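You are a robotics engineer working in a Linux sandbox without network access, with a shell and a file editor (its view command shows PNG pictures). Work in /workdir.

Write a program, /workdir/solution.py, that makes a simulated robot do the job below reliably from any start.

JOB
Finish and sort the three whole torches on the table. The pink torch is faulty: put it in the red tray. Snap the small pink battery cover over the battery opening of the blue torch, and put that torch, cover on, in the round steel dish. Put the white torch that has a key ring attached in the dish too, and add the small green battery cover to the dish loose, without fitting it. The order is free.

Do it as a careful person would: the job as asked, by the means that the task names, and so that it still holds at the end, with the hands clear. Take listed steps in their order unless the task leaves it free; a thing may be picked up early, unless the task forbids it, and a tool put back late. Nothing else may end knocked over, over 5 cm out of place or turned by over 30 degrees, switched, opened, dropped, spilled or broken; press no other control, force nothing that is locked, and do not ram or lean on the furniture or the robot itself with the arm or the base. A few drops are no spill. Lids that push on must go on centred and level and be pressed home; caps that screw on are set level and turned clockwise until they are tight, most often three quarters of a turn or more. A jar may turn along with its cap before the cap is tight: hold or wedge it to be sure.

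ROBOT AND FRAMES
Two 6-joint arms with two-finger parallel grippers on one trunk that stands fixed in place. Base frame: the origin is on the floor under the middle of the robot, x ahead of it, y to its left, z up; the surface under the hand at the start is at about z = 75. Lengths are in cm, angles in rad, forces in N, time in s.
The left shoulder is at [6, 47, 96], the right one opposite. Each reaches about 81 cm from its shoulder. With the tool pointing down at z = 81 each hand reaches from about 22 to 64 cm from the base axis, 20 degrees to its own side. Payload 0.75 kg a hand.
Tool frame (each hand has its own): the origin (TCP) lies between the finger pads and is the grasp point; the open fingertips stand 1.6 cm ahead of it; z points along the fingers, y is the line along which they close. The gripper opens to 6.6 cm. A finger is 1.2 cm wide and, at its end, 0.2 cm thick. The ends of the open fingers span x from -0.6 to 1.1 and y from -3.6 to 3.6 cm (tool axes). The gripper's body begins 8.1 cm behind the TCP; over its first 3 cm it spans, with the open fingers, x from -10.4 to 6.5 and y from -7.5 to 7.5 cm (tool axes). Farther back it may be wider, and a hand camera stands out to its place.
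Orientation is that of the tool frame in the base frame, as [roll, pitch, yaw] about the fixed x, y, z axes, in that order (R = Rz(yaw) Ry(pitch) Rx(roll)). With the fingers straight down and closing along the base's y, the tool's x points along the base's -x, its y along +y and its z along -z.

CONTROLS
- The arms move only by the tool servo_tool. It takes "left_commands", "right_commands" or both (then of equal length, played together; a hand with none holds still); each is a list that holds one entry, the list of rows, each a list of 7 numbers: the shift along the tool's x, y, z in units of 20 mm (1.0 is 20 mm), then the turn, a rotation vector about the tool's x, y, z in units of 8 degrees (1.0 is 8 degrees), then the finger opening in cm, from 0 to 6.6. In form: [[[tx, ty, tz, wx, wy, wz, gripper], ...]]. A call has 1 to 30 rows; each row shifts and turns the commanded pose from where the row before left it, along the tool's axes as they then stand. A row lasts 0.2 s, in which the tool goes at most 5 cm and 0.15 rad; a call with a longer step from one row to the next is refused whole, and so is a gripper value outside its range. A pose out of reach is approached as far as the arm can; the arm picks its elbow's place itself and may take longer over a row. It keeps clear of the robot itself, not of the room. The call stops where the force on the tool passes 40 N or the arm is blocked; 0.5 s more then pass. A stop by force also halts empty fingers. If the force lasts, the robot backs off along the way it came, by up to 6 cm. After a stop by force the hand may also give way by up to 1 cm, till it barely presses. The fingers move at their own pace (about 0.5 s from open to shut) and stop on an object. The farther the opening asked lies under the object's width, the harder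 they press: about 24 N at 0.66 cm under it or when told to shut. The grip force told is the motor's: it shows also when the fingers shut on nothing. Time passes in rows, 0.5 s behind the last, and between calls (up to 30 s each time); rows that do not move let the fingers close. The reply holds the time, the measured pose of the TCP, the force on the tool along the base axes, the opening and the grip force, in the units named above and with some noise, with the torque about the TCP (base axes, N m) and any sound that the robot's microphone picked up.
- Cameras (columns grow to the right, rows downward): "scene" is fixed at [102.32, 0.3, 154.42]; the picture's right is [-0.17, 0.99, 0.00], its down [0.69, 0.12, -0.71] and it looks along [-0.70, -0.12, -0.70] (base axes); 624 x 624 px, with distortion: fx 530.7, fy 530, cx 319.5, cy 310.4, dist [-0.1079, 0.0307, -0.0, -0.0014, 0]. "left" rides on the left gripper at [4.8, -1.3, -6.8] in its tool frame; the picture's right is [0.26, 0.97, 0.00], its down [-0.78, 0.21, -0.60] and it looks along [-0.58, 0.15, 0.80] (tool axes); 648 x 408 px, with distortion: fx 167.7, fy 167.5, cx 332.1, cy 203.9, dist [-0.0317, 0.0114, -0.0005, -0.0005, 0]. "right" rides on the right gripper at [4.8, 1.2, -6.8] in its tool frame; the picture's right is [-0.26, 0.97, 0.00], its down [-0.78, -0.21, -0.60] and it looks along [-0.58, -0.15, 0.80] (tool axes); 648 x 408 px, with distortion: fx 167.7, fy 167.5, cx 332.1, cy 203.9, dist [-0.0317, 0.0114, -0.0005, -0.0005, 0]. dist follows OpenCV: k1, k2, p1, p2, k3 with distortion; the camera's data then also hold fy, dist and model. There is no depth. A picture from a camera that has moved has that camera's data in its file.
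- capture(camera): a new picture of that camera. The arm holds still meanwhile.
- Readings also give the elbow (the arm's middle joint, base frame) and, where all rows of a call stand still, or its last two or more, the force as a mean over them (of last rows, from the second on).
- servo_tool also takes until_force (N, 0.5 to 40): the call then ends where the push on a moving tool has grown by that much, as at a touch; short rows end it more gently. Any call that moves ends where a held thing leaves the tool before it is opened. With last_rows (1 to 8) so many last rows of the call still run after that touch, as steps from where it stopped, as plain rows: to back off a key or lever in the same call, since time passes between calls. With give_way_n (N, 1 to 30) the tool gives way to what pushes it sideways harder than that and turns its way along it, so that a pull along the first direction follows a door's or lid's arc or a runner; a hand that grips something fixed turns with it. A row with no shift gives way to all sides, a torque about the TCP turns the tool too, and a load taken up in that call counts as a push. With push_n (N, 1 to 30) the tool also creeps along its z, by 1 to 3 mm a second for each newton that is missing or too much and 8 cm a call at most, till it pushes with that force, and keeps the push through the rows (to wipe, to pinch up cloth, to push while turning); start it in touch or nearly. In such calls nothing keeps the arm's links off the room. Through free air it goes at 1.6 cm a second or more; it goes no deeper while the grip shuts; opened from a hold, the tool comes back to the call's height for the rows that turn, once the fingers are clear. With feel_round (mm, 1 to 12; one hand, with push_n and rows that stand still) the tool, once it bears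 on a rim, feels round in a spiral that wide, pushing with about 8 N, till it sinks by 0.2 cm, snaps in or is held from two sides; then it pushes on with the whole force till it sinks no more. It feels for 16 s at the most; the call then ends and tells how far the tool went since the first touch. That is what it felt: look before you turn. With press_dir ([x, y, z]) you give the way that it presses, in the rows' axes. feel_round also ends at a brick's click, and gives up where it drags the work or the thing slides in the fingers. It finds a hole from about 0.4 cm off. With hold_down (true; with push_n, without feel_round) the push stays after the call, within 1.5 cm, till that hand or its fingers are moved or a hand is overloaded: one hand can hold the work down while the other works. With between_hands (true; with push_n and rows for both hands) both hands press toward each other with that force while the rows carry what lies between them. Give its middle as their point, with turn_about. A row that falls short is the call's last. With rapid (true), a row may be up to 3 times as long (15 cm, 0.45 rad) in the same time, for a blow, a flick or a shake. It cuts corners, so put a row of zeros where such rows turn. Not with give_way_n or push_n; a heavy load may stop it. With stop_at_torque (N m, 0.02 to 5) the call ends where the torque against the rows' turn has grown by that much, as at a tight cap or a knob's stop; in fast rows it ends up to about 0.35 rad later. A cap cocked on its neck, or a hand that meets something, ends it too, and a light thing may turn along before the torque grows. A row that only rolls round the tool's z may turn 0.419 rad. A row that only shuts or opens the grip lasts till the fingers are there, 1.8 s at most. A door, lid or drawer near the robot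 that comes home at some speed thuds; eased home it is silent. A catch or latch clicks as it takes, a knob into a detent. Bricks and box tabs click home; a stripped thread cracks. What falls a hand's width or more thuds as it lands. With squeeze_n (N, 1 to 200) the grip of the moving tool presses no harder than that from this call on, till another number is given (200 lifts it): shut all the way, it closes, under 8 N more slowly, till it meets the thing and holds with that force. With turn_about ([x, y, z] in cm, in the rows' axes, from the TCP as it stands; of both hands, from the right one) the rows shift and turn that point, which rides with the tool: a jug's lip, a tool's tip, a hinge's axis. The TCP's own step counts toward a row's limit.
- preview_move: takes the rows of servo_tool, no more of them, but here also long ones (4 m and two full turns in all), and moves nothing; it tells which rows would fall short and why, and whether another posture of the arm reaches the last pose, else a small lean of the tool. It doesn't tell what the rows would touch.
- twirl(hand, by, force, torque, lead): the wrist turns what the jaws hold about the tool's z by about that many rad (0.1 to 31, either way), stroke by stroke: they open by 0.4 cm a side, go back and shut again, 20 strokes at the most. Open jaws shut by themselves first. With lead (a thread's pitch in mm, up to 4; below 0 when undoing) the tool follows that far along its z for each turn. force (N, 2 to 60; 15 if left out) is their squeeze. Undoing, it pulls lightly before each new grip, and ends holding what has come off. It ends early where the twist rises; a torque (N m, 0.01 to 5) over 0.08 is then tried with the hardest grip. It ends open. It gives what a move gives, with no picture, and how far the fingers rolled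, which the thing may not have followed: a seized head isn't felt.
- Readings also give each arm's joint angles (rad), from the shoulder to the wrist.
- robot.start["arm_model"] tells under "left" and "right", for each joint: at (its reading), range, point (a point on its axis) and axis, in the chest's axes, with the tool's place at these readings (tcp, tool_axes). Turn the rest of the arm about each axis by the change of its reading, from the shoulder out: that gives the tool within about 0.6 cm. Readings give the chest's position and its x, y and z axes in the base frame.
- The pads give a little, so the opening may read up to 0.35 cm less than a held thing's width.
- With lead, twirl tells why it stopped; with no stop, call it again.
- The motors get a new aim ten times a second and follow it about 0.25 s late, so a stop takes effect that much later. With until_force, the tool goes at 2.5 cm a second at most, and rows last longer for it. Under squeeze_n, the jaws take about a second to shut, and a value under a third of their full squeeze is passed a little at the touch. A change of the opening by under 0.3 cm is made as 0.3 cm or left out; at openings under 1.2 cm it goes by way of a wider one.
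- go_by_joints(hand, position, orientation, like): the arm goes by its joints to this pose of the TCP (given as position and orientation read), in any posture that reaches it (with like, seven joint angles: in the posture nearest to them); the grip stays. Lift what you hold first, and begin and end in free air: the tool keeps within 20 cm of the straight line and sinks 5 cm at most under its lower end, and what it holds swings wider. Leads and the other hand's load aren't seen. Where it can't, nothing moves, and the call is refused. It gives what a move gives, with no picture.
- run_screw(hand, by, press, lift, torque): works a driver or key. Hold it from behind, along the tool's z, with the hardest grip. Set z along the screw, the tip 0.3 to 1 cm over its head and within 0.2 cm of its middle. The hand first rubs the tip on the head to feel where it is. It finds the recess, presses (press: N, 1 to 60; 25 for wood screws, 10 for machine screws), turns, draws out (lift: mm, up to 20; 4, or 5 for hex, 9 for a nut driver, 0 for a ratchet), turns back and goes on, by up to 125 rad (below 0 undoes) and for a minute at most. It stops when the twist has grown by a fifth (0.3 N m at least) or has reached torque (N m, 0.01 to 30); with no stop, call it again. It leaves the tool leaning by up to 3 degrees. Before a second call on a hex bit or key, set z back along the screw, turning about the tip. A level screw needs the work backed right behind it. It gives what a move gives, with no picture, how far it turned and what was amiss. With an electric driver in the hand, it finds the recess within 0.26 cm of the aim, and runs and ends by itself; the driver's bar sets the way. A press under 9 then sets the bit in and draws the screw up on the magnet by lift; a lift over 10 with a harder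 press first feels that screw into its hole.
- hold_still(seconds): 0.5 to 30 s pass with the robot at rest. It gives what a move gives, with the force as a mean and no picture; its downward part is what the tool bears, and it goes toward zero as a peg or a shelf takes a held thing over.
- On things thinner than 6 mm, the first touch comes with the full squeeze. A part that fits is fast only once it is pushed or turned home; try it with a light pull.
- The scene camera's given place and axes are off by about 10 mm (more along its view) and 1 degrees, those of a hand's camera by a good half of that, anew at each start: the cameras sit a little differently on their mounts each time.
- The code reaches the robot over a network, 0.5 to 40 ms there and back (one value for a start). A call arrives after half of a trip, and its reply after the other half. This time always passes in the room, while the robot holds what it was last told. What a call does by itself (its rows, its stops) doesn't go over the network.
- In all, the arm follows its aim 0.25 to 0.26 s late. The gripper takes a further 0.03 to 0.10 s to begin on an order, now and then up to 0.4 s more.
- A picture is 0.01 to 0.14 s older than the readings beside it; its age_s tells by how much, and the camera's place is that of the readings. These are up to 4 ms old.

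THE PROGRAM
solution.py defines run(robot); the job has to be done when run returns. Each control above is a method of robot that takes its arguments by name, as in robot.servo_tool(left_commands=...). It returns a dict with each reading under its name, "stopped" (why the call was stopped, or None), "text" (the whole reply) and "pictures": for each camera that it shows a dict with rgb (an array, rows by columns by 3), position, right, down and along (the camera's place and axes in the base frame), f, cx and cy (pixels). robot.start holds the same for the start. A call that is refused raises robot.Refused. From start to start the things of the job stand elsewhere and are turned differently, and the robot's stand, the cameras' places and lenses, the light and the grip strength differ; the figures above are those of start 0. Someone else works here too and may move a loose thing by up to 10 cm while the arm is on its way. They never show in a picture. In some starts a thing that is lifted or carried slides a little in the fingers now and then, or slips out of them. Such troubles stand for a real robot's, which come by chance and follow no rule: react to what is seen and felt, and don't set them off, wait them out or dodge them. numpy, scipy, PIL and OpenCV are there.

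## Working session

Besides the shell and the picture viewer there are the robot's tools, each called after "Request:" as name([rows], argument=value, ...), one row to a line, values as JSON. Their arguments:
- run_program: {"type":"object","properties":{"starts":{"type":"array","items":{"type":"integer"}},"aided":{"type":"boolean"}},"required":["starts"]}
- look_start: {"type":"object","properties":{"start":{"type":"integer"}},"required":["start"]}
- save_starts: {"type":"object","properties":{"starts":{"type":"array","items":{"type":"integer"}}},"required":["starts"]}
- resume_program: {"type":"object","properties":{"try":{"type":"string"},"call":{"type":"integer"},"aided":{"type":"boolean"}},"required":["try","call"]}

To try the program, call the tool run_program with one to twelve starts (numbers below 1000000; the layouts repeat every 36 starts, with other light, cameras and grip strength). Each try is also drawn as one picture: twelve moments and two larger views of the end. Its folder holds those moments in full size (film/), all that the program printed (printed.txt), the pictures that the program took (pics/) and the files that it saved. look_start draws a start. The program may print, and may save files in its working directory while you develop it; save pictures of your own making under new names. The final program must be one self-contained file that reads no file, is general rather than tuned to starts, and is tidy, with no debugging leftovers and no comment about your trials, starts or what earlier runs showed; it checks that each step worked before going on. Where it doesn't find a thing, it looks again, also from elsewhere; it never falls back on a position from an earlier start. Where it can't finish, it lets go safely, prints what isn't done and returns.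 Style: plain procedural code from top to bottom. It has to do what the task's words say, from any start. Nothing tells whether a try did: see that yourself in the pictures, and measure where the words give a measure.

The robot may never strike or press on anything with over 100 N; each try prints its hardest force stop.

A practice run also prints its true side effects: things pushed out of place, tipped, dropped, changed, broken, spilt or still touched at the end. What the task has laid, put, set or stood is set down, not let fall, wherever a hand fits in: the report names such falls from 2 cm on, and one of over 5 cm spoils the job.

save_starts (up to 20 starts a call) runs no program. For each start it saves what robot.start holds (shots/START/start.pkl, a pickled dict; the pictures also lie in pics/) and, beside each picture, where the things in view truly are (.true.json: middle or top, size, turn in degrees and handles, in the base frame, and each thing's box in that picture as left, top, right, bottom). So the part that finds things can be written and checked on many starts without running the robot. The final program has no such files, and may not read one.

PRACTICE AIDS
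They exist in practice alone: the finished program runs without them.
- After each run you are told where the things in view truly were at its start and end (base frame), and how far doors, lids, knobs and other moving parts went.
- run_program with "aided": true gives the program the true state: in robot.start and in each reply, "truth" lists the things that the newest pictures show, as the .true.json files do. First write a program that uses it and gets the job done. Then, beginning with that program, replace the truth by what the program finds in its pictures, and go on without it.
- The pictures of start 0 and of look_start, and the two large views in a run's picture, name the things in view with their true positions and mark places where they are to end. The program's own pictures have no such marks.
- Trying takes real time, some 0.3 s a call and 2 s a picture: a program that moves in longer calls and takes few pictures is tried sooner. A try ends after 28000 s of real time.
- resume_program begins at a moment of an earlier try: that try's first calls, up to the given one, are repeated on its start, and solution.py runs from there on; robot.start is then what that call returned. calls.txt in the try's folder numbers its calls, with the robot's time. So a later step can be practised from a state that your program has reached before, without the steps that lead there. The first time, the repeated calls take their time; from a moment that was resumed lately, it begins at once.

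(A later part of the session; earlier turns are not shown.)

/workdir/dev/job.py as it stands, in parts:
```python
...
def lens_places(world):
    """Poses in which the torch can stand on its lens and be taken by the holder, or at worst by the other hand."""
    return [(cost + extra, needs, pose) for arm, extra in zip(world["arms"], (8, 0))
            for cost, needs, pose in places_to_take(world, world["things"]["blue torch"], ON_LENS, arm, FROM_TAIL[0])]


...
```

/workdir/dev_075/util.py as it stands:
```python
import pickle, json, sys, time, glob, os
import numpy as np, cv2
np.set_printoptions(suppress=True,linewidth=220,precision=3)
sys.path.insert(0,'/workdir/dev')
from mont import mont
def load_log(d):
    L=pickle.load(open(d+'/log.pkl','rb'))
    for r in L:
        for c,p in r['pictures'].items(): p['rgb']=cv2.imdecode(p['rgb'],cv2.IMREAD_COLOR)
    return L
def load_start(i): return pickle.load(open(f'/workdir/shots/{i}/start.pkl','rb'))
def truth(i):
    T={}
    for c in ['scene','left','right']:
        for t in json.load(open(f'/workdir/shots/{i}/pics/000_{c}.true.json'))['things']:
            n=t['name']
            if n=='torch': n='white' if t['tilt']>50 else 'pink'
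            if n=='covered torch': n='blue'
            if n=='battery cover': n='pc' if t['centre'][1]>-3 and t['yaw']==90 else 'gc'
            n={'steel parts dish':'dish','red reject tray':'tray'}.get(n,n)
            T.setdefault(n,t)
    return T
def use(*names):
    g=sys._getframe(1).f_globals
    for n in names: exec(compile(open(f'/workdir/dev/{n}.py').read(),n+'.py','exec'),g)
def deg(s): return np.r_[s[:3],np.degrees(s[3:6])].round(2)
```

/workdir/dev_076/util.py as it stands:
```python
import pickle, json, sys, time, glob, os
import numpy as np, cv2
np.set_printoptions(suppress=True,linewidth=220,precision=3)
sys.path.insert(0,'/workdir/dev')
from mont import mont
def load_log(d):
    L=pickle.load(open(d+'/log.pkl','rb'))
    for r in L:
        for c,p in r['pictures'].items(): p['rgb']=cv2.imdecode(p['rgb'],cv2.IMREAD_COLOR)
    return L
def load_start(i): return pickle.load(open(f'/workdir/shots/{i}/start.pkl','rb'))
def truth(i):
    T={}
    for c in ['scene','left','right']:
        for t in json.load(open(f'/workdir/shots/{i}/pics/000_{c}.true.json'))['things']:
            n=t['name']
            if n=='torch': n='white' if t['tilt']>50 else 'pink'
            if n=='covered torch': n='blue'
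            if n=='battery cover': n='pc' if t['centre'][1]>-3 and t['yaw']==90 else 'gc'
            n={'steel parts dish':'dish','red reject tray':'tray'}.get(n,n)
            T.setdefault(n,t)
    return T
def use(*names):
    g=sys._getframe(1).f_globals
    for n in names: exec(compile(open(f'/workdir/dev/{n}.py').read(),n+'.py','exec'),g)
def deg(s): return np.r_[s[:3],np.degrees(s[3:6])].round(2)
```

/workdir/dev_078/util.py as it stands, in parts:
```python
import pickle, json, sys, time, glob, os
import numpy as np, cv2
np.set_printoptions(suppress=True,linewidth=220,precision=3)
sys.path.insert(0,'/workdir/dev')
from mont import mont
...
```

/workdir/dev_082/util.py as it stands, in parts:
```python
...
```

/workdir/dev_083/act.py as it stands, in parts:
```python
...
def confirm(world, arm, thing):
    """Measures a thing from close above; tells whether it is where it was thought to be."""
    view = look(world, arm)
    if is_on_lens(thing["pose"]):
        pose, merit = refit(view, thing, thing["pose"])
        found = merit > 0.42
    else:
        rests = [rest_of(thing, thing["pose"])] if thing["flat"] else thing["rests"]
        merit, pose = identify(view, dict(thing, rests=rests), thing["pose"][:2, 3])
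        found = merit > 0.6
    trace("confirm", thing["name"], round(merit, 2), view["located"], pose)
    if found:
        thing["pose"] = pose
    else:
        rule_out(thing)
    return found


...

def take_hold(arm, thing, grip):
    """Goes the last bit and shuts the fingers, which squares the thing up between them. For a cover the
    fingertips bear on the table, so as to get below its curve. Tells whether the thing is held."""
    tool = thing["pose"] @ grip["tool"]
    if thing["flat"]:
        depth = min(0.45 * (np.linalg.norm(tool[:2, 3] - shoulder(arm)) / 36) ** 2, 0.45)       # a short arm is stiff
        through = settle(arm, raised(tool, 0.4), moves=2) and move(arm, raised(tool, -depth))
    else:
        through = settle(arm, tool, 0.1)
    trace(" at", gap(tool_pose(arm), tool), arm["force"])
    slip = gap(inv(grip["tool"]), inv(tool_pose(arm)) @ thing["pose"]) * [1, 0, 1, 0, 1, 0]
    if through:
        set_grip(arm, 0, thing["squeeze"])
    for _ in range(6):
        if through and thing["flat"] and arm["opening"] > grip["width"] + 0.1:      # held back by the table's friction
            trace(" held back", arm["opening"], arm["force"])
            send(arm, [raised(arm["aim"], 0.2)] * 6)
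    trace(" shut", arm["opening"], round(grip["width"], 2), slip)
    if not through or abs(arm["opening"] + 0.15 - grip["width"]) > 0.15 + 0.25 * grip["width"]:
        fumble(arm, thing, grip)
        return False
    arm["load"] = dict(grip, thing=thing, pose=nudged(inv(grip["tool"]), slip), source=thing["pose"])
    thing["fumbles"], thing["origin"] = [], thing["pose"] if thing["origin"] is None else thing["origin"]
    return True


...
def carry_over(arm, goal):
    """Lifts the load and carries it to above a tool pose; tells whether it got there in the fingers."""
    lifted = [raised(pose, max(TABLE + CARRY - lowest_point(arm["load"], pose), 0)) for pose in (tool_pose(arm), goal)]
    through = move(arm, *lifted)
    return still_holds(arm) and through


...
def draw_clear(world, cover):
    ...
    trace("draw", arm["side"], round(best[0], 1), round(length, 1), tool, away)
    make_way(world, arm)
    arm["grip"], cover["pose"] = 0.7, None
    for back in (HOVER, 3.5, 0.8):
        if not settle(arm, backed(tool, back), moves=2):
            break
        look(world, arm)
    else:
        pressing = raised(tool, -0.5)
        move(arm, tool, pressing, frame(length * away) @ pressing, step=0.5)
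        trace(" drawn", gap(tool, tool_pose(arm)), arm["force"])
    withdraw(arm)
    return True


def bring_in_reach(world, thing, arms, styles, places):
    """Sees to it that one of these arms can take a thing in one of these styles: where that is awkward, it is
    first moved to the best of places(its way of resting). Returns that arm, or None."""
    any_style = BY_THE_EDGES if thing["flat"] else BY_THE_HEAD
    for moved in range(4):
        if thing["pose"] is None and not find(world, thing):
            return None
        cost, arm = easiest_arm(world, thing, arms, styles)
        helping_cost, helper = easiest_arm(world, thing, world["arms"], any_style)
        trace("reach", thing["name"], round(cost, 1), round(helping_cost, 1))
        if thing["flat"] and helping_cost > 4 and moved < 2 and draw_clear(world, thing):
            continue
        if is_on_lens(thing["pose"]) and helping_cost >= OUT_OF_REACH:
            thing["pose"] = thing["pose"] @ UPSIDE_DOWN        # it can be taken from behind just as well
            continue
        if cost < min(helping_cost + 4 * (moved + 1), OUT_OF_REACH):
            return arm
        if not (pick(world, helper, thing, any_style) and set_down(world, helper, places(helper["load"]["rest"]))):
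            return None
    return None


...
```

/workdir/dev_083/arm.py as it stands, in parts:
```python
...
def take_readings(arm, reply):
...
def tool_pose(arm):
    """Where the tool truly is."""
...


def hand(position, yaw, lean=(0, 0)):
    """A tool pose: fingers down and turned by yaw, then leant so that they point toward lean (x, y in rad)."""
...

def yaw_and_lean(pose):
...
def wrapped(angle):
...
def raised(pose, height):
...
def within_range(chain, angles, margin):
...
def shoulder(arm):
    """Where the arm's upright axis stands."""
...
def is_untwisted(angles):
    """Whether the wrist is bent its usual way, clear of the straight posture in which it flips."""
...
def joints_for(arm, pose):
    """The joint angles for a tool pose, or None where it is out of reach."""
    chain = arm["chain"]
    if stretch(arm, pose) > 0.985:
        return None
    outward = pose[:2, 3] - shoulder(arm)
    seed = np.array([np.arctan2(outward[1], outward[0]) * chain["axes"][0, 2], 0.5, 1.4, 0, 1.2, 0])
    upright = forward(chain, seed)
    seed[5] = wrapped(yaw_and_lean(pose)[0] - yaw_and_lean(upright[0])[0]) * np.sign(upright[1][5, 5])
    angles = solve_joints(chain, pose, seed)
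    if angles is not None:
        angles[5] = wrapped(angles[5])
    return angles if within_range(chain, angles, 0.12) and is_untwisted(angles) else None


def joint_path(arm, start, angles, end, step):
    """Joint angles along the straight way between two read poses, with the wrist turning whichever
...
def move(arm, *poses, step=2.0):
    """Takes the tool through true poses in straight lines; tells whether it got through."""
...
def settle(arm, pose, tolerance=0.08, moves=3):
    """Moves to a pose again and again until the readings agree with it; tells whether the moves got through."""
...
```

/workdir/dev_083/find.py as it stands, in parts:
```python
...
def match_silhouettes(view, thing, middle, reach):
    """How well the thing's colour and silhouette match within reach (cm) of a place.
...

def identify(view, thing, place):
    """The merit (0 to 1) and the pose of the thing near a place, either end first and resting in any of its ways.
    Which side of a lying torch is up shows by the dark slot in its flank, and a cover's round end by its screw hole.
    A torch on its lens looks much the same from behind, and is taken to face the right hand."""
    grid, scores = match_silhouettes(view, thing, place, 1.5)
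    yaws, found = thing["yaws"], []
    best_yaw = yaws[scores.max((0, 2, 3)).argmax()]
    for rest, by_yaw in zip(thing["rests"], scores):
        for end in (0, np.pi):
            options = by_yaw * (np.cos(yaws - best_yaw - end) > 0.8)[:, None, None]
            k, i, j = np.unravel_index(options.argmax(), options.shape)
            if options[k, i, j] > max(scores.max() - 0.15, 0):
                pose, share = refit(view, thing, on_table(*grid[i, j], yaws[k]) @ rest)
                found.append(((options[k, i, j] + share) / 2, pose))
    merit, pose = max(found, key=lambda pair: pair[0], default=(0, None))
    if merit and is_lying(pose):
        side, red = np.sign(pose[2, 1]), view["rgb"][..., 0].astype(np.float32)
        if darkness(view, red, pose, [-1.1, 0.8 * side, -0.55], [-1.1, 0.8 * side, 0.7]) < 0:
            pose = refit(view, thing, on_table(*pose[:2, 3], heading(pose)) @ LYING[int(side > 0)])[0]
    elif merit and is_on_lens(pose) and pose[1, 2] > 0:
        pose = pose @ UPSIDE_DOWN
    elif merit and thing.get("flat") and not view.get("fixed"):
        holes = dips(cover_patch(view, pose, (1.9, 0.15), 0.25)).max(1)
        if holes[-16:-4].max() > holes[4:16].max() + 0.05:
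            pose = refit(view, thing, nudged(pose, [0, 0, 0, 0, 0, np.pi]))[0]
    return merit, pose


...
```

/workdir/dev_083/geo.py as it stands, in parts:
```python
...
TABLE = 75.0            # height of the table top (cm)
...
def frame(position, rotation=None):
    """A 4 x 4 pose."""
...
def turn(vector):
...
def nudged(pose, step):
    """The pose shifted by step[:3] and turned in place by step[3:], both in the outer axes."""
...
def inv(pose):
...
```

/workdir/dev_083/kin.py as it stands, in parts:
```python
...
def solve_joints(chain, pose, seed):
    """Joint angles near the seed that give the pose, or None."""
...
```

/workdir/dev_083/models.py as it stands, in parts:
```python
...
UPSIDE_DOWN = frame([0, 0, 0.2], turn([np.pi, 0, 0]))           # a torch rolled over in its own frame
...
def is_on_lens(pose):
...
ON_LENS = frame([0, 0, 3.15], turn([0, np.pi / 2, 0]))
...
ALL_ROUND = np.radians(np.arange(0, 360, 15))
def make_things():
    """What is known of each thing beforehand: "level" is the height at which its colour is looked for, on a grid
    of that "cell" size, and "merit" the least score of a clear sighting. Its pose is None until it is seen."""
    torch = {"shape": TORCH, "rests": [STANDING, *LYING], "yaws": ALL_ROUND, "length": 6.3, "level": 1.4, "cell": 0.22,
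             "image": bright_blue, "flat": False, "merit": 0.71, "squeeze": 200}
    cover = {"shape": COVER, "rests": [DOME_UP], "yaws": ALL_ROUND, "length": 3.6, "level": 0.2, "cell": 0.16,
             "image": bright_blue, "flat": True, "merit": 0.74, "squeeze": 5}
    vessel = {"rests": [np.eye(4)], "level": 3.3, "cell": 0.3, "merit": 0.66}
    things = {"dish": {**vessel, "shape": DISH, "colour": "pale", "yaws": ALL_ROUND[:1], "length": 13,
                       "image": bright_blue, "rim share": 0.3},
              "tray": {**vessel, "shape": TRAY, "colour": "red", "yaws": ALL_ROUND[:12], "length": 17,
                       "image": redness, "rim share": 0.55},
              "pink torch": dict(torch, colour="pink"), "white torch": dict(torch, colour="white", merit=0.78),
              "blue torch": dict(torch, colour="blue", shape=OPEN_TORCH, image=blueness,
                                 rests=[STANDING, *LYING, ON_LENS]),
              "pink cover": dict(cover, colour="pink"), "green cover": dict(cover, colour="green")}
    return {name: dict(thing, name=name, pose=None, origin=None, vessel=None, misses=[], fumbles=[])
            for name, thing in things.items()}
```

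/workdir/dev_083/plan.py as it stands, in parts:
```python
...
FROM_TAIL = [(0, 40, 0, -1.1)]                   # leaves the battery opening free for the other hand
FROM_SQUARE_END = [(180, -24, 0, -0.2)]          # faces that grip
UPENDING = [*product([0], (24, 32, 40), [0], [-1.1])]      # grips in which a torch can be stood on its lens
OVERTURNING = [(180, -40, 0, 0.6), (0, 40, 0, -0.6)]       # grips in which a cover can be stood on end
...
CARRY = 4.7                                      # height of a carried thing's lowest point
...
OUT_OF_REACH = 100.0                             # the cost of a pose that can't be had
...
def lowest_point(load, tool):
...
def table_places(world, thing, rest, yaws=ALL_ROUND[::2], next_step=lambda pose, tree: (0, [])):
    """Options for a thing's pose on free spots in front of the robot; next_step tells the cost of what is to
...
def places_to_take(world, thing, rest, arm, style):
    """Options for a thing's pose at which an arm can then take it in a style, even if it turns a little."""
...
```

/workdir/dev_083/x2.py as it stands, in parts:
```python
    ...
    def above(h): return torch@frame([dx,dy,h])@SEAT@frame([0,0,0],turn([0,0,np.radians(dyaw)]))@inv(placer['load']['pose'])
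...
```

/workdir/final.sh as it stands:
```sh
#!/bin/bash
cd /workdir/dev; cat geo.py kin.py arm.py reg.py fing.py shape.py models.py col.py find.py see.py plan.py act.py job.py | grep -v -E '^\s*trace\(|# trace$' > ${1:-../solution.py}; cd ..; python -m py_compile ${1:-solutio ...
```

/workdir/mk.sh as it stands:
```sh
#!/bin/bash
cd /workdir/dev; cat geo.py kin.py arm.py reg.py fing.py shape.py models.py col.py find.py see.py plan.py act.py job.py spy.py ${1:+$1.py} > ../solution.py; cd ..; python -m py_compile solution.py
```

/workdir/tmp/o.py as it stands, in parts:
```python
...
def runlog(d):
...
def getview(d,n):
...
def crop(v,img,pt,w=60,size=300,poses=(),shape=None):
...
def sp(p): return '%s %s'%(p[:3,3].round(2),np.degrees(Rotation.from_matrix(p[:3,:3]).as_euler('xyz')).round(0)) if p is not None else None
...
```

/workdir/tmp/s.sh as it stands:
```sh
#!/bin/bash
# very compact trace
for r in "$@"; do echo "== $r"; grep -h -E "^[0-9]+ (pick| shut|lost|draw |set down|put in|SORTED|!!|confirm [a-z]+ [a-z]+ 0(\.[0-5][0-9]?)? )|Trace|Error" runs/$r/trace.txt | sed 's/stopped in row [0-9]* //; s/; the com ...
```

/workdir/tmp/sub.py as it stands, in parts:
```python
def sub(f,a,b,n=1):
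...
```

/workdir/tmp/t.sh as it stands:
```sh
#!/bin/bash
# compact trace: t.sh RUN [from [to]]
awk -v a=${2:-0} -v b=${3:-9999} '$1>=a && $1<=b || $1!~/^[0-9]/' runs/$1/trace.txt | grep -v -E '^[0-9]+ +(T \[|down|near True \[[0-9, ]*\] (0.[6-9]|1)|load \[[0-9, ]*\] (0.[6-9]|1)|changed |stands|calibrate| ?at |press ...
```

```bash
cd /workdir; python - <<'E'
import sys; sys.path.insert(0,'tmp')
from o import *
d='084_start2019'
L,V=runlog(d)
for n in range(91,104):
    r=L[n]
    if 'right_position' in r: print(n,r['tag'],r['right_position'],np.degrees(r['right_orientation']).round(0),r['right_force'],r['stopped'], list(r['args'])[0], len(list(r['args'].values())[0][0]))
    elif n in V['views']: w=V['views'][n]; print(n,'view true tool',sp(w['pose']@inv(w['mount'])),w['located'])
last=L[94]; p=frame(last['right_position'],Rotation.from_euler('xyz',last['right_orientation']).as_matrix())
for w in L[95]['args']['right_commands'][0]:
    p=p@frame(2*np.array(w[:3]),turn(np.radians(8)*np.array(w[3:6]))); print(sp(p))
ims=[getview(d,n)['rgb'][...,::-1] for n in (91,96,102)]
sc=getview(d,97); ims.append(cv2.resize(crop(sc,sc['rgb'],[48,-11,78],200,648),(648,648))[120:528])
cv2.imwrite('tmp/m.png',np.vstack([np.hstack(ims[:2]),np.hstack(ims[2:])]))
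E
```

```text
91 view true tool [ 70.4  -30.45  77.77] [-153.  -14.  -74.] [89, 89]
92 servo_tool [70.32, -30.81, 77.27] [-153.   -8.  -79.] [-24.0, -7.1, 2.8] None right_commands 5
93 servo_tool [70.33, -30.79, 77.07] [-153.   -8.  -79.] [17.7, 6.5, 1.2] None right_commands 5
94 servo_tool [70.33, -30.75, 77.08] [-153.   -7.  -79.] [-12.9, -3.9, 1.3] None right_commands 3
95 servo_tool [50.52, -12.03, 81.91] [-169.  -26.   18.] [12.9, 9.0, -3.0] None right_commands 26
96 view true tool [ 50.6  -11.06  81.86] [-175.  -27.   27.] [181]
98 servo_tool [31.93, -3.0, 83.39] [-169.  -25.   17.] [-0.1, 2.2, -3.8] None right_commands 16
100 servo_tool [39.97, -5.41, 83.07] [ 153.    6. -178.] [-10.9, -9.9, 2.0] None right_commands 30
101 servo_tool [46.11, -7.2, 82.64] [-147.  -14.   31.] [-2.4, -2.3, 0.3] None right_commands 26
102 view true tool [45.74 -6.89 81.55] [-153.  -14.   38.] [187]
103 servo_tool [46.38, -6.59, 81.99] [-147.  -13.   31.] [-11.3, -6.8, 0.3] None right_commands 6
[ 70.4  -30.67  79.4 ] [-152.   -7.  -79.]
[ 70.63 -30.63  81.35] [-152.   -7.  -79.]
[ 70.61 -30.67  82.94] [-152.   -7.  -79.]
[ 69.81 -29.85  82.68] [-152.   -8.  -76.]
[ 69.13 -29.23  82.71] [-153.   -8.  -72.]
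[ 68.48 -28.59  82.74] [-153.   -9.  -69.]
[ 67.8  -27.96  82.77] [-154.  -10.  -66.]
[ 67.15 -27.32  82.8 ] [-154.  -11.  -63.]
[ 66.47 -26.7   82.83] [-155.  -11.  -60.]
[ 65.81 -26.05  82.87] [-155.  -12.  -57.]
[ 65.14 -25.43  82.9 ] [-156.  -13.  -54.]
[ 63.81 -24.17  82.96] [-157.  -14.  -47.]
[ 62.49 -22.9   83.03] [-157.  -15.  -41.]
[ 61.16 -21.64  83.1 ] [-158.  -16.  -35.]
[ 59.84 -20.37  83.17] [-159.  -18.  -28.]
[ 58.51 -19.11  83.24] [-160.  -19.  -22.]
[ 57.19 -17.85  83.31] [-161.  -20.  -15.]
[ 55.86 -16.58  83.38] [-162.  -21.   -9.]
[ 54.54 -15.32  83.45] [-163.  -23.   -3.]
[ 53.21 -14.06  83.53] [-165.  -24.    4.]
[ 51.89 -12.79  83.6 ] [-166.  -26.   11.]
[ 50.57 -11.53  83.68] [-167.  -27.   17.]
[ 50.57 -11.53  83.68] [-167.  -27.   17.]
[ 50.57 -11.53  83.68] [-167.  -27.   17.]
[ 50.57 -11.53  83.68] [-167.  -27.   17.]
[ 50.61 -11.72  83.01] [-168.  -26.   17.]
```

View /workdir/tmp/m.png

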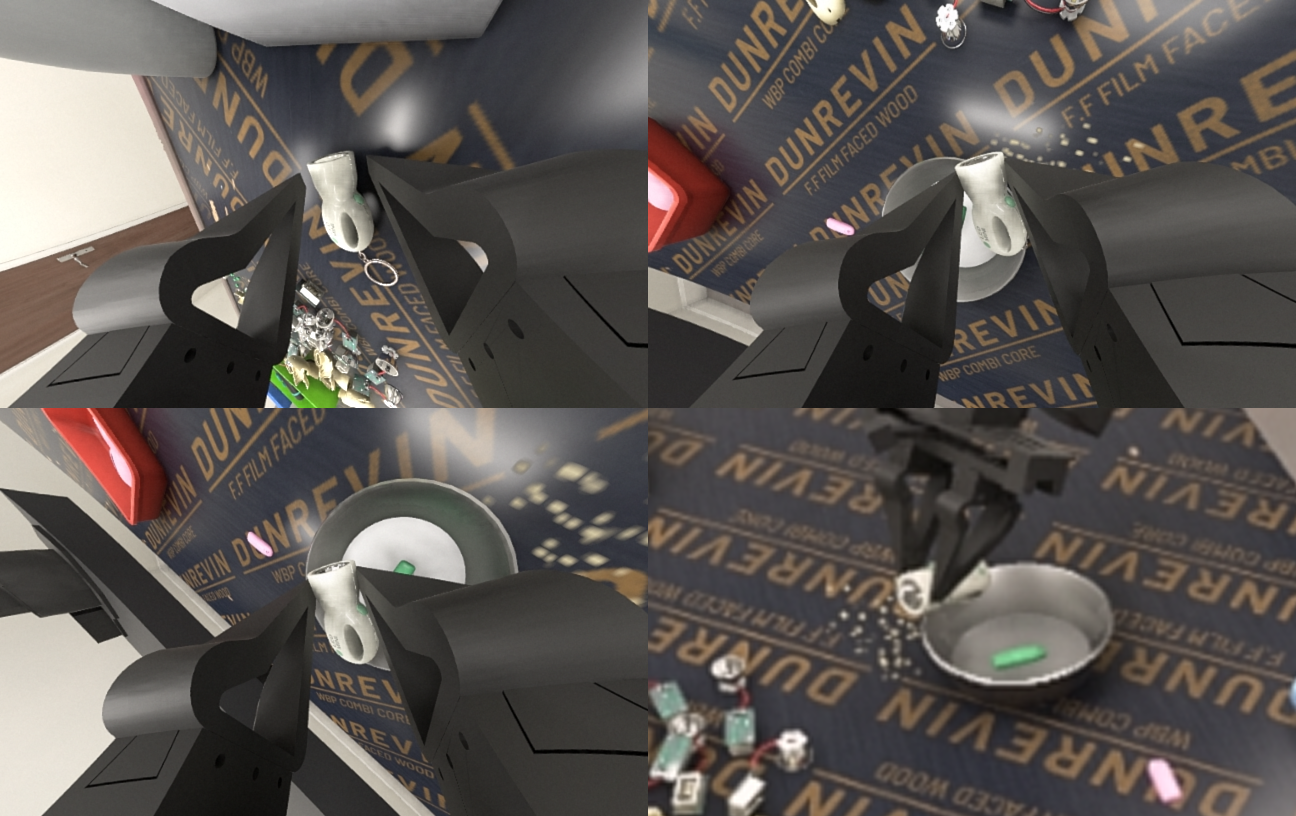

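```bash
cd /workdir; W=400 tmp/s.sh 084_start2010; grep -E "^(13[5-9]|14[0-9]) " runs/084_start2010/trace.txt | cut -c1-200;  W=150 tmp/t.sh 084_start2010 255 325; grep -l "lost .* torch" runs/0[678]*/trace.txt
```

```text
== 084_start2010
30 left pink-torch (180,15,15,2.2750000000000004) shut 2.41 PUT => True True
57 right green-cover (0,0,0,-0.2) => False False
68 right green-cover (0,-12,0,-0.2) shut 1.19 PUT => True True
94 right white-torch (0,0,21,2.4) shut 2.49 PUT => True True
122 left pink-cover (0,0,0,-0.2)
134 right blue-torch (0,15,-42,2.475) shut 2.29 SET [148 !! (right hand): the held thing left the tool] [148 lost blue torch 0.0]
156 right blue-torch (0,24,0,-1.1) shut 3.02 SET
179 right blue-torch (0,40,0,-1.1) shut 2.15
202 left pink-cover (180,-24,0,-0.2) shut 1.16 [256 !! heard: snap] PUT SET => False False
 [279 confirm blue torch 0.44 [199] <[39.84 -2.9 76.19] [-97. -0. -87.]>] => False False
 [285 confirm blue torch 0.45 [199] <[39.43 -3.03 76.2 ] [-97. -0. -94.]>] => False False
320 right blue-torch (0,32,0,-1.1) shut 2.15 PUT => True True

137  near True [112] 0.87 <[21.76 -2.96 76.5 ] [  -0.    8. -103.]>
140  near True [68, 69] 0.94 <[21.76 -2.97 76.5 ] [  -0.    8. -103.]>
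143  at [-0.06  0.   -0.18  0.1   0.2   0.3 ] [ 4.7  5.5 -1.2]
144  shut 2.29 2.81 [-0.03 -0.    0.17 -0.    0.1  -0.  ]
144 set down blue torch <[34.   4.  76.5] [  0.   7. 105.]>
147  load [180] 0.29 [-0.06 -0.12 -0.15 15.4   7.6  -7.  ]
148 !! stopped in row 3 (right hand): the held thing left the tool; the commanded pose is now the measured one
148 lost blue torch 0.0
256 !! heard: snap
260 put in blue torch <[ 44.17 -19.78  78.95] [177. -26.  46.]>
260 set down blue torch <[39.7  -2.08 78.12] [  1.  89. -90.]>
276   sight blue torch 0.76 <[37.93 -3.8  76.2 ] [-98.   1.  37.]>
276 SORTED blue torch False False
276 reach blue torch 0.5 0.5
279 confirm blue torch 0.44 [199] <[39.84 -2.9  76.19] [-97.  -0. -87.]>
282   sight blue torch 0.76 <[37.93 -3.79 76.2 ] [-98.   1.  37.]>
282 SORTED blue torch False False
282 reach blue torch 0.5 0.5
285 confirm blue torch 0.45 [199] <[39.43 -3.03 76.2 ] [-97.  -0. -94.]>
288   sight blue torch 0.76 <[37.93 -3.79 76.2 ] [-98.   1.  37.]>
289   sight blue torch 0.76 <[37.93 -3.79 76.2 ] [-98.   1.  37.]>
313   sight blue torch 0.67 <[39.88 -1.91 78.15] [ 11.  89. -66.]>
315 SORTED blue torch False False
315 reach blue torch 0.8 0.8
318 confirm blue torch 0.98 [17, 123] <[39.84 -1.98 78.15] [ -10.   90. -103.]>
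320 confirm blue torch 1.0 [142] <[39.86 -1.97 78.15] [ -46.   90. -134.]>
320 pick right blue torch (0, 32, 0, -1.1) 2.36
runs/070_start19/trace.txt
runs/084_start2010/trace.txt
```

```bash
cd /workdir; cat > tmp/jp.py <<'E'
import sys; sys.path.insert(0,'tmp')
from o import *
d='084_start2010'
L,V=runlog(d)
w=pickle.load(open(f'runs/{d}/ahead.pkl','rb')); arm=w['arms'][1]; take_readings(arm,L[260] if 'right_position' in L[260] else L[259])
print(sp(tool_pose(arm)),arm['joints'],arm['chain']['range'].T)
goal=frame([44.17,-19.78,78.95],Rotation.from_euler('xyz',[177,-26,46],degrees=True).as_matrix())
print(yaw_and_lean(tool_pose(arm)),yaw_and_lean(goal),joints_for(arm,goal))
a=nudged(raised(tool_pose(arm),4.7),-arm['drift']); b=nudged(raised(goal,4),-arm['drift'])
p=joint_path(arm,arm['read'],arm['joints'],a,2.0); print(p and p[-1])
(yaw,lean),(y2,l2)=yaw_and_lean(a),yaw_and_lean(b); short=wrapped(y2-yaw)
for swing in (short,short-np.copysign(2*np.pi,short)):
    q=p[-1]; print('swing',swing)
    for part in np.linspace(0,1,21)[1:]:
        q=solve_joints(arm['chain'],hand(a[:3,3]+part*(b[:3,3]-a[:3,3]),yaw+part*swing,lean+part*(l2-lean)),q)
        if q is None: break
        if int(part*20+.5)%2==0: print(round(part,2),q,within_range(arm['chain'],q,0.01))
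E
python tmp/jp.py
```

```text
[32.09 -3.3  77.07] [173. -40.  95.] [0.915 0.606 1.949 1.694 0.304 0.792] [[-3.054 -1.815  0.035 -3.054 -1.833 -3.054]
 [ 3.054  1.222  3.107  3.054  2.199  3.054]]
(np.float64(-1.532160588643781), array([0.073, 0.707])) (np.float64(-2.3508320430662613), array([0.354, 0.288])) [0.604 0.472 1.978 0.15  0.238 2.817]
[0.914 0.481 1.956 1.323 0.311 1.182]
swing -0.8288054735561552
0.1 [0.886 0.459 1.971 1.191 0.295 1.358] True
0.2 [0.857 0.439 1.984 1.052 0.281 1.541] True
0.3 [0.828 0.421 1.996 0.906 0.271 1.729] True
0.4 [0.799 0.406 2.005 0.757 0.264 1.92 ] True
0.5 [0.77  0.392 2.012 0.608 0.26  2.112] True
0.6 [0.741 0.381 2.018 0.46  0.258 2.301] True
0.7 [0.711 0.371 2.022 0.315 0.259 2.487] True
0.8 [0.682 0.364 2.025 0.174 0.261 2.668] True
0.9 [0.653 0.359 2.026 0.038 0.264 2.845] True
1.0 [ 0.624  0.356  2.025 -0.095  0.268  3.018] True
swing 5.454379833623431
0.1 [0.886 0.459 1.971 1.189 0.295 0.732] True
0.2 [0.857 0.439 1.984 1.048 0.282 0.288] True
0.3 [ 0.828  0.422  1.995  0.901  0.272 -0.15 ] True
0.4 [ 0.799  0.406  2.004  0.751  0.265 -0.586] True
0.5 [ 0.77   0.392  2.012  0.601  0.261 -1.023] True
0.6 [ 0.741  0.381  2.017  0.453  0.259 -1.462] True
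0.7 [ 0.712  0.371  2.022  0.309  0.259 -1.905] True
0.8 [ 0.683  0.364  2.024  0.169  0.261 -2.353] True
0.9 [ 0.653  0.359  2.026  0.035  0.264 -2.807] True
1.0 [ 0.624  0.356  2.025 -0.095  0.268 -3.265] False
```

```bash
cd /workdir; cat dev/old.py dev/only.py dev/flip.py; ls runs/084_start2011/*.pkl; sed -n '205,210p' runs/084_start2011/calls.txt
cat > tmp/ed.py <<'E'
from sub import sub
sub('plan.py','''UPENDING = [*product([0], (24, 32, 40), [0], [-1.1])]      # grips in which a torch can be stood on its lens''',
'''UPENDING = [*product([0], (24, 32, 40, 83), [0], [-1.1])]  # grips in which a torch can be stood on its lens''')
sub('act.py','''        if is_on_lens(thing["pose"]) and helping_cost >= OUT_OF_REACH:
            thing["pose"] = thing["pose"] @ UPSIDE_DOWN        # it can be taken from behind just as well
            continue
''','')
sub('job.py','''    """Poses in which the torch can stand on its lens and be taken by the holder, or at worst by the other hand."""
    return [(cost + extra, needs, pose) for arm, extra in zip(world["arms"], (8, 0))
            for cost, needs, pose in places_to_take(world, world["things"]["blue torch"], ON_LENS, arm, FROM_TAIL[0])]''',
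'''    """Poses in which the torch can stand on its lens and be taken by the holder, or at worst be turned from above."""
    torch = world["things"]["blue torch"]
    return (places_to_take(world, torch, ON_LENS, world["arms"][1], FROM_TAIL[0])
            + table_places(world, torch, ON_LENS, ALL_ROUND, lambda pose, tree: (8, [])))''')
sub('models.py','''"flat": False, "merit": 0.71, "squeeze": 200}''','''"flat": False, "merit": 0.71, "squeeze": 200, "dangle": 0}''')
sub('models.py','''"flat": True, "merit": 0.74, "squeeze": 5}''','''"flat": True, "merit": 0.74, "squeeze": 5, "dangle": 0}''')
sub('models.py','''"pink torch": dict(torch, colour="pink"), "white torch": dict(torch, colour="white", merit=0.78),''',
'''"pink torch": dict(torch, colour="pink"),
              "white torch": dict(torch, colour="white", merit=0.78, dangle=3.0),''')
sub('models.py','''and "merit" the least score of a clear sighting. Its pose is None until it is seen."""''',
'''"merit" the least score of a clear sighting, and "dangle" how far a key ring hangs
    below it. Its pose is None until it has been seen."""''')
sub('act.py','''    lifted = [raised(pose, max(TABLE + CARRY - lowest_point(arm["load"], pose), 0)) for pose in (tool_pose(arm), goal)]''',
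'''    level = TABLE + CARRY + arm["load"]["thing"]["dangle"]
    lifted = [raised(pose, max(level - lowest_point(arm["load"], pose), 0)) for pose in (tool_pose(arm), goal)]''')
sub('act.py','''def take_hold(arm, thing, grip):''','''def bearing_down(arm, tool):
    """The pose to aim at for the fingertips to bear lightly at a tool pose; the shorter the arm, the stiffer it is."""
    return raised(tool, -0.45 * min(np.linalg.norm(tool[:2, 3] - shoulder(arm)) / 36, 1) ** 2)


def take_hold(arm, thing, grip):''')
sub('act.py','''        depth = min(0.45 * (np.linalg.norm(tool[:2, 3] - shoulder(arm)) / 36) ** 2, 0.45)       # a short arm is stiff
        through = settle(arm, raised(tool, 0.4), moves=2) and move(arm, raised(tool, -depth))''',
'''        through = settle(arm, raised(tool, 0.4), moves=2) and move(arm, bearing_down(arm, tool))''')
sub('act.py','''        pressing = raised(tool, -0.5)
        move(arm, tool, pressing, frame(length * away) @ pressing, step=0.5)''',
'''        move(arm, tool, bearing_down(arm, tool), bearing_down(arm, frame(length * away) @ tool), step=0.5)''')
sub('find.py','def identify(view, thing, place):','def identify(view, thing, place, reach=1.5):')
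sub('find.py','match_silhouettes(view, thing, place, 1.5)','match_silhouettes(view, thing, place, reach)')
sub('act.py','''identify(view, dict(thing, rests=rests), thing["pose"][:2, 3])''','''identify(view, dict(thing, rests=rests), thing["pose"][:2, 3], 0.5 * thing["length"])''')
sub('arm.py','''    if angles is not None:
        angles[5] = wrapped(angles[5])
    return angles if within_range(chain, angles, 0.12) and is_untwisted(angles) else None''',
'''    if angles is None or not is_untwisted(angles):
        return None
    angles[5] = wrapped(angles[5])
    margins = np.r_[[0.12] * 5, 0.05 + 0.08 / np.sin(angles[4])]        # a nearly straight wrist magnifies errors
    return angles if within_range(chain, angles, margins) else None''')
E
cd tmp && python ed.py; grep -h -E "drawn" ../runs/0[678]*/trace.txt | cut -c1-100
```

```text
_dark=darkness; SEEN=[]
def darkness(view,image,pose,here,there):
    d=_dark(view,image,pose,here,there)
    if here[2]>1: SEEN.append(1); return d
    return -d if not SEEN else d
SKIP=("pink torch","green cover","white torch")
SKIP=("pink torch","green cover","white torch")
SKIP=('pink torch','green cover','white torch')
def flip_up(world,cover):
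    for _ in range(3):
        arm = bring_in_reach(world, cover, world["arms"], OVERTURNING, lambda: places_to_take(world, cover, DOME_UP, world["arms"][0], OVERTURNING[0]))
        if arm is not None and pick(world, arm, cover, OVERTURNING):
            set_down(world, arm, [place for rest in TIPPING for place in table_places(world, cover, rest@frame([0,0,0],turn([np.pi,0,0])), ALL_ROUND)])
            cover["pose"] = None; trace('FLIPPED'); return
def fit_cover(world):
    cover=world['things']['pink cover']
    for k in range(3):
        flip_up(world,cover)
        trace('READY',ready_cover(world,world['arms'][0]))
    raise Done
runs/084_start2011/after119.pkl
runs/084_start2011/after208.pkl
runs/084_start2011/after221.pkl
runs/084_start2011/after234.pkl
runs/084_start2011/after247.pkl
runs/084_start2011/after260.pkl
runs/084_start2011/after273.pkl
runs/084_start2011/after286.pkl
runs/084_start2011/after299.pkl
runs/084_start2011/after312.pkl
runs/084_start2011/after57.pkl
runs/084_start2011/after66.pkl
runs/084_start2011/after92.pkl
runs/084_start2011/log.pkl
runs/084_start2011/views.pkl
205 518.0 s servo_tool
206 520.9 s servo_tool
207 521.0 s capture
208 532.3 s servo_tool
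209 535.7 s servo_tool
210 535.7 s capture
84  drawn [ 4.98  0.33 -0.05  0.5   0.1  -0.2 ] [-1.4 -2.   3. ]
65  drawn [ 6.14  0.32 -0.05  0.6  -0.3   0.2 ] [-4.1 -0.2 12.4]
122  drawn [ 3.22 -0.12 -0.26 -0.4   0.5  -0.6 ] [ 3.5 -6.   4.5]
136  drawn [ 3.43  0.18 -0.35 -0.1   0.2  -0.3 ] [-2.3  1.2  0.6]
159  drawn [ 2.37 -0.3  -0.01 -0.6  -0.3   0.1 ] [ 5.7 -7.8  2.2]
63  drawn [ 3.69  0.28 -0.04  0.3  -0.3   0.  ] [-5.3 -4.9  3.4]
66  drawn [ 4.63  0.1  -0.08  0.3   0.4   0.  ] [-1.4  2.2  3. ]
403  drawn [ 2.73 -1.94  0.33  1.   -0.8   0.2 ] [-13.   -6.9   7.7]
118  drawn [ 3.48 -0.14 -0.   -0.3  -0.   -0.3 ] [ 4.8 -7.3  1.2]
142  drawn [ 6.15  0.26 -0.02  0.3  -0.2   1.3 ] [-0.7  2.3 11. ]
216  drawn [ 3.48  0.25  0.01  0.6  -0.2   0.5 ] [-3.6  1.3 13.1]
66  drawn [ 5.    0.45 -0.07  0.7  -0.1   0.  ] [-2.8  1.4  5.9]
121  drawn [ 3.65 -0.17  0.05 -0.4  -0.6  -0.4 ] [ 11.9 -16.6   3.6]
229  drawn [ 5.49  0.05 -0.23  0.1  -0.1   0.  ] [ 1.1 -0.6 -4.1]
242  drawn [ 5.15  0.07  0.03  0.   -0.   -0.1 ] [0.2 0.2 1.1]
62  drawn [ 1.72  0.17 -0.06  0.3  -0.    0.5 ] [4.6 4.3 7.2]
```

```bash
cd /workdir; cat > dev/axial.py <<'E'
SKIP=("pink torch","green cover","white torch")
_lp=lens_places; N=[]
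def lens_places(world):
    N.append(1)
    return _lp(world) if len(N)>1 else table_places(world, world['things']['blue torch'], ON_LENS, ALL_ROUND, lambda pose,tree:(10*(pose[1,2]<-0.2),[]))
_bg=best_grip
def best_grip(arm,thing,styles,tree):
    if styles is UPENDING and is_on_lens(thing['pose']): styles=UPENDING[-1:]
    return _bg(arm,thing,styles,tree)
E
./mk.sh axial
```

```text
(no output)
```

Request:
run_program(starts=[2011,2019,2012])

```text
start 2011: the program ran to its end; ended at 540 s after 276 calls; force stops 0; side effects: none; picture: runs/085_start2011/film.png
truly, at the start (base frame, cm): torch middle [39.9, -5.6, 76.5], turned -86.0 degrees; red reject tray middle [31.5, 15.3, 76.7], turned 7.0 degrees; covered torch middle [20.9, -10.9, 76.5], turned -27.0 degrees; steel parts dish middle [42.7, -30.3, 76.7], turned 155.0 degrees; battery cover middle [26.3, -41.0, 75.2], turned 28.0 degrees; torch middle [59.9, -32.9, 76.2], turned -69.0 degrees; hair tie middle [61.7, -46.2, 81.1], turned 90.0 degrees; tuck box lid middle [62.0, -47.0, 80.4], turned to -0.0 degrees (shut 0.0, open 150.0); battery cover middle [30.0, 0.0, 75.2], turned 90.0 degrees; tuck box middle [61.7, -47.0, 77.7], turned 90.0 degrees; tumbler lid middle [73.7, -41.6, 92.5], turned 90.0 degrees; drinking tumbler middle [73.7, -41.6, 83.4], turned 90.0 degrees; sponge middle [59.5, -66.0, 76.6]; index card middle [46.0, -67.0, 75.1], turned 90.0 degrees; mating upper half middle [52.0, 3.8, 75.7], turned 41.0 degrees; lower shell middle [53.5, -0.1, 75.7], turned 71.0 degrees
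truly, at the end (base frame, cm): torch middle [39.9, -5.6, 76.5], turned -86.0 degrees; red reject tray middle [31.5, 15.3, 76.7], turned 7.0 degrees; covered torch middle [41.6, -29.4, 76.6], turned -141.0 degrees; steel parts dish middle [42.7, -30.3, 76.7], turned 155.0 degrees; battery cover middle [26.3, -41.0, 75.2], turned 28.0 degrees; torch middle [59.9, -32.9, 76.2], turned -69.0 degrees; press lever middle [48.9, 41.2, 100.2], turned to -0.0 degrees (shut 0.0, open 100.0); press ram middle [54.0, 37.0, 91.0], slid to -0.0 (shut 0.0, open 5.2); battery cover middle [41.2, -27.5, 76.1], turned -141.0 degrees; screw jar middle [41.0, 56.0, 78.0], turned 90.0 degrees; hair tie middle [61.7, -46.2, 81.1], turned 90.0 degrees; tuck box lid middle [62.0, -47.0, 80.4], turned to -0.0 degrees (shut 0.0, open 150.0); tuck box middle [61.7, -47.0, 77.7], turned 90.0 degrees; index card middle [46.0, -67.0, 75.1], turned 90.0 degrees; light module middle [53.1, -12.0, 75.5], turned -96.0 degrees; light module middle [57.0, -15.9, 75.5], turned -80.0 degrees
truly, parts that move: tuck box lid turns from 0 (shut) to 150 (open) degrees: -0 at the start, -0 to -0 on the way, -0 at the end; press lever turns from 0 (shut) to 100 (open) degrees: -0 at the start, -0 to -0 on the way, -0 at the end; press ram slides from 0 (shut) to 52 (open) mm: -0 at the start, -0 to -0 on the way, -0 at the end; screwdriver direction slider slides from 0 (shut) to 7 (open) mm: 0 at the start, 0 to 0 on the way, 0 at the end; screwdriver run key slides from 0 (shut) to 2 (open) mm: -0 at the start, -0 to -0 on the way, -0 at the end; module switch slides from 0 (shut) to 0 (open) mm: -0 at the start, -0 to -0 on the way, -0 at the end; torch button slides from 0 (shut) to 1 (open) mm: -0 at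 the start, -0 to -0 on the way, -0 at the end

start 2019: the program ran to its end; ended at 299 s after 170 calls; force stops 0; side effects: none; picture: runs/085_start2019/film.png
truly, at the start (base frame, cm): torch middle [53.2, 15.4, 76.5], turned -9.0 degrees; red reject tray middle [38.5, 29.1, 76.7], turned 147.0 degrees; covered torch middle [27.9, 3.1, 76.5], turned 164.0 degrees; steel parts dish middle [50.3, -14.0, 76.7], turned -81.0 degrees; battery cover middle [43.9, -30.7, 75.2], turned 20.0 degrees; torch middle [69.9, -27.9, 76.2], turned -69.0 degrees; battery cover middle [40.0, 5.0, 75.2], turned 90.0 degrees
truly, at the end (base frame, cm): torch middle [53.2, 15.4, 76.5], turned -9.0 degrees; red reject tray middle [38.5, 29.1, 76.7], turned 147.0 degrees; covered torch middle [52.1, -15.8, 76.6], turned 53.0 degrees; steel parts dish middle [50.3, -14.0, 76.7], turned -81.0 degrees; battery cover middle [43.9, -30.7, 75.2], turned 20.0 degrees; torch middle [69.9, -27.9, 76.2], turned -69.0 degrees; press lever middle [58.9, 46.2, 100.2], turned to -0.0 degrees (shut 0.0, open 100.0); press ram middle [64.0, 42.0, 91.0], slid to -0.0 (shut 0.0, open 5.2); battery cover middle [52.8, -17.5, 77.5], turned 52.0 degrees; microfibre cloth middle [34.8, -71.3, 75.3], its own corners [[45.6, -81.5, 75.3], [45.1, -61.1, 75.3], [24.5, -61.5, 75.3], [25.0, -81.9, 75.4]], 100% lying open; index card middle [56.0, -62.0, 75.1], turned 90.0 degrees
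truly, parts that move: press lever turns from 0 (shut) to 100 (open) degrees: -0 at the start, -0 to -0 on the way, -0 at the end; press ram slides from 0 (shut) to 52 (open) mm: -0 at the start, -0 to -0 on the way, -0 at the end; screwdriver direction slider slides from 0 (shut) to 7 (open) mm: 0 at the start, 0 to 0 on the way, 0 at the end; tuck box lid turns from 0 (shut) to 150 (open) degrees: -0 at the start, -0 to -0 on the way, -0 at the end; torch button slides from 0 (shut) to 1 (open) mm: -0 at the start, -0 to -0 on the way, -0 at the end

start 2012: the program ran to its end; ended at 346 s after 191 calls; force stops 0; side effects: none; picture: runs/085_start2012/film.png
truly, at the start (base frame, cm): torch middle [44.4, 4.6, 76.5], turned 70.0 degrees; red reject tray middle [27.5, 3.7, 76.7], turned -174.0 degrees; covered torch middle [24.3, -16.4, 76.5], turned -108.0 degrees; steel parts dish middle [44.3, -20.6, 76.7], turned 179.0 degrees; battery cover middle [30.4, -38.9, 75.2], turned -106.0 degrees; torch middle [64.9, -32.9, 76.2], turned -69.0 degrees; battery cover middle [35.0, 0.0, 75.2], turned 90.0 degrees; hair tie middle [66.7, -46.2, 81.1], turned 90.0 degrees; tuck box lid middle [67.0, -47.0, 80.4], turned to -0.0 degrees (shut 0.0, open 150.0); tuck box middle [66.7, -47.0, 77.7], turned 90.0 degrees; index card middle [51.0, -67.0, 75.1], turned 90.0 degrees; mating upper half middle [57.0, 3.8, 75.7], turned 41.0 degrees; lower shell middle [58.5, -0.1, 75.7], turned 71.0 degrees; tumbler lid middle [78.7, -41.6, 92.5], turned 90.0 degrees; light module middle [58.4, -6.1, 75.7], turned -131.0 degrees; light module middle [58.1, -12.0, 75.5], turned -96.0 degrees
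truly, at the end (base frame, cm): torch middle [44.4, 4.6, 76.5], turned 70.0 degrees; red reject tray middle [27.5, 3.7, 76.7], turned -174.0 degrees; covered torch middle [42.8, -19.2, 76.6], turned 48.0 degrees; steel parts dish middle [44.3, -20.6, 76.7], turned 179.0 degrees; battery cover middle [30.4, -38.9, 75.2], turned -106.0 degrees; torch middle [64.9, -32.9, 76.2], turned -69.0 degrees; battery cover middle [40.8, -18.7, 76.3], turned 48.0 degrees; hair tie middle [66.7, -46.2, 81.1], turned 90.0 degrees
truly, parts that move: tuck box lid turns from 0 (shut) to 150 (open) degrees: -0 at the start, -0 to -0 on the way, -0 at the end; press lever turns from 0 (shut) to 100 (open) degrees: -0 at the start, -0 to -0 on the way, -0 at the end; press ram slides from 0 (shut) to 52 (open) mm: -0 at the start, -0 to -0 on the way, -0 at the end; screwdriver direction slider slides from 0 (shut) to 7 (open) mm: 0 at the start, 0 to 0 on the way, 0 at the end; screwdriver run key slides from 0 (shut) to 2 (open) mm: -0 at the start, -0 to -0 on the way, -0 at the end; torch button slides from 0 (shut) to 1 (open) mm: -0 at the start, -0 to -0 on the way, -0 at the end
```

```bash
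cd /workdir; W=300 tmp/s.sh 085_start2011 085_start2019 085_start2012; grep -A22 -h "(0, 83" runs/085_*/trace.txt | cut -c1-150 | grep -v -E "changed|  sight" | head -70
```

```text
== 085_start2011
31 right pink-cover (0,0,0,-0.2)
42 right blue-torch (0,-15,0,2.475) shut 2.46 SET
85 right blue-torch (0,24,0,-1.1) shut 2.96 SET
113 right blue-torch (0,83,0,-1.1) shut 2.18 SET
137 right blue-torch (0,40,0,-1.1) shut 2.18 SET
166 right blue-torch (0,40,0,-1.1) shut 2.16
187 left pink-cover (180,-24,0,-0.2) shut 1.15 [255 !! heard: snap] PUT => True True

== 085_start2019
30 left pink-cover (0,-12,0,-0.2)
42 right blue-torch (0,24,0,-1.1) shut 2.17 SET
65 right blue-torch (0,40,0,-1.1) shut 2.15
89 left pink-cover (180,-24,0,-0.2) shut 1.13 [152 !! heard: snap] PUT => True True

== 085_start2012
 [27 draw left 11.5 3.7 <[35.4 0.02 76.98] [ 180. 0. -178.]> [1. 0.04 0. ]]
45 left pink-cover (0,-12,0,-0.2)
56 right blue-torch (0,24,0,-1.1) shut 2.15 SET
80 right blue-torch (0,40,0,-1.1) shut 2.18
103 left pink-cover (180,-24,0,-0.2) shut 1.19 [149 !! (left hand): the held thing left the tool] [149 lost pink cover 0.2] [172 !! heard: snap] PUT => True True

113 pick right blue torch (0, 83, 0, -1.1) 2.6
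116  near True [225] 0.61 <[ 39.78 -15.28  78.16] [-177.   87.   80.]>
119  near True [211] 0.53 <[ 39.78 -15.27  78.15] [180.  88.  79.]>
122  at [-0.02  0.01  0.1   0.    0.    0.1 ] [ 2.6  2.7 -0.6]
123  shut 2.18 2.6 [-0.01  0.   -0.1  -0.   -0.   -0.  ]
123 set down blue torch <[ 32.   -10.    78.15] [60. 90.  0.]>
125  load [126] 0.38 [-0.15  0.05  0.13 12.6  -0.1  -0.  ]
129  load [149] 0.4 [-0.03  0.03  0.11 11.3   0.1   0.2 ]
137 confirm blue torch 0.64 [187] <[32.13 -9.95 78.19] [150.  89.  80.]>
137 pick right blue torch (0, 40, 0, -1.1) 2.36
140  near True [108] 0.73 <[32.13 -9.96 78.18] [-174.   89.  129.]>
143  near True [46, 46] 0.66 <[32.15 -9.99 78.2 ] [-177.   88.  118.]>
146  at [ 0.08  0.1   0.03  0.1  -0.2   0.  ] [-3.9 -2.3 -2.2]
147  shut 2.18 2.36 [-0.06 -0.    0.02  0.   -0.   -0.  ]
148  load [48, 48] 0.61 [ 0.11 -0.   -0.03 -2.   -1.2   0.1 ]
148  window -0.52698874
148 set down blue torch <[ 34.   -14.    78.15] [-150.   90.    0.]>
150  load [148] 0.84 [   0.12    0.01    0.24 -178.6    -0.4     3.8 ]
154  load [76, 76] 0.88 [  0.1    0.01   0.22 178.4    0.6   -2.4 ]
164 confirm blue torch 0.94 [220] <[ 34.2  -13.99  78.25] [163.  89. -43.]>
166 confirm blue torch 0.93 [203] <[ 34.23 -14.    78.23] [-175.   89.  -21.]>
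166 pick right blue torch (0, 40, 0, -1.1) 2.36
169  near True [129] 0.87 <[ 34.21 -14.01  78.23] [-166.   89.  -12.]>
```

```bash
cd /workdir; ./mk.sh; cp -r dev dev_085
```

```text
(no output)
```

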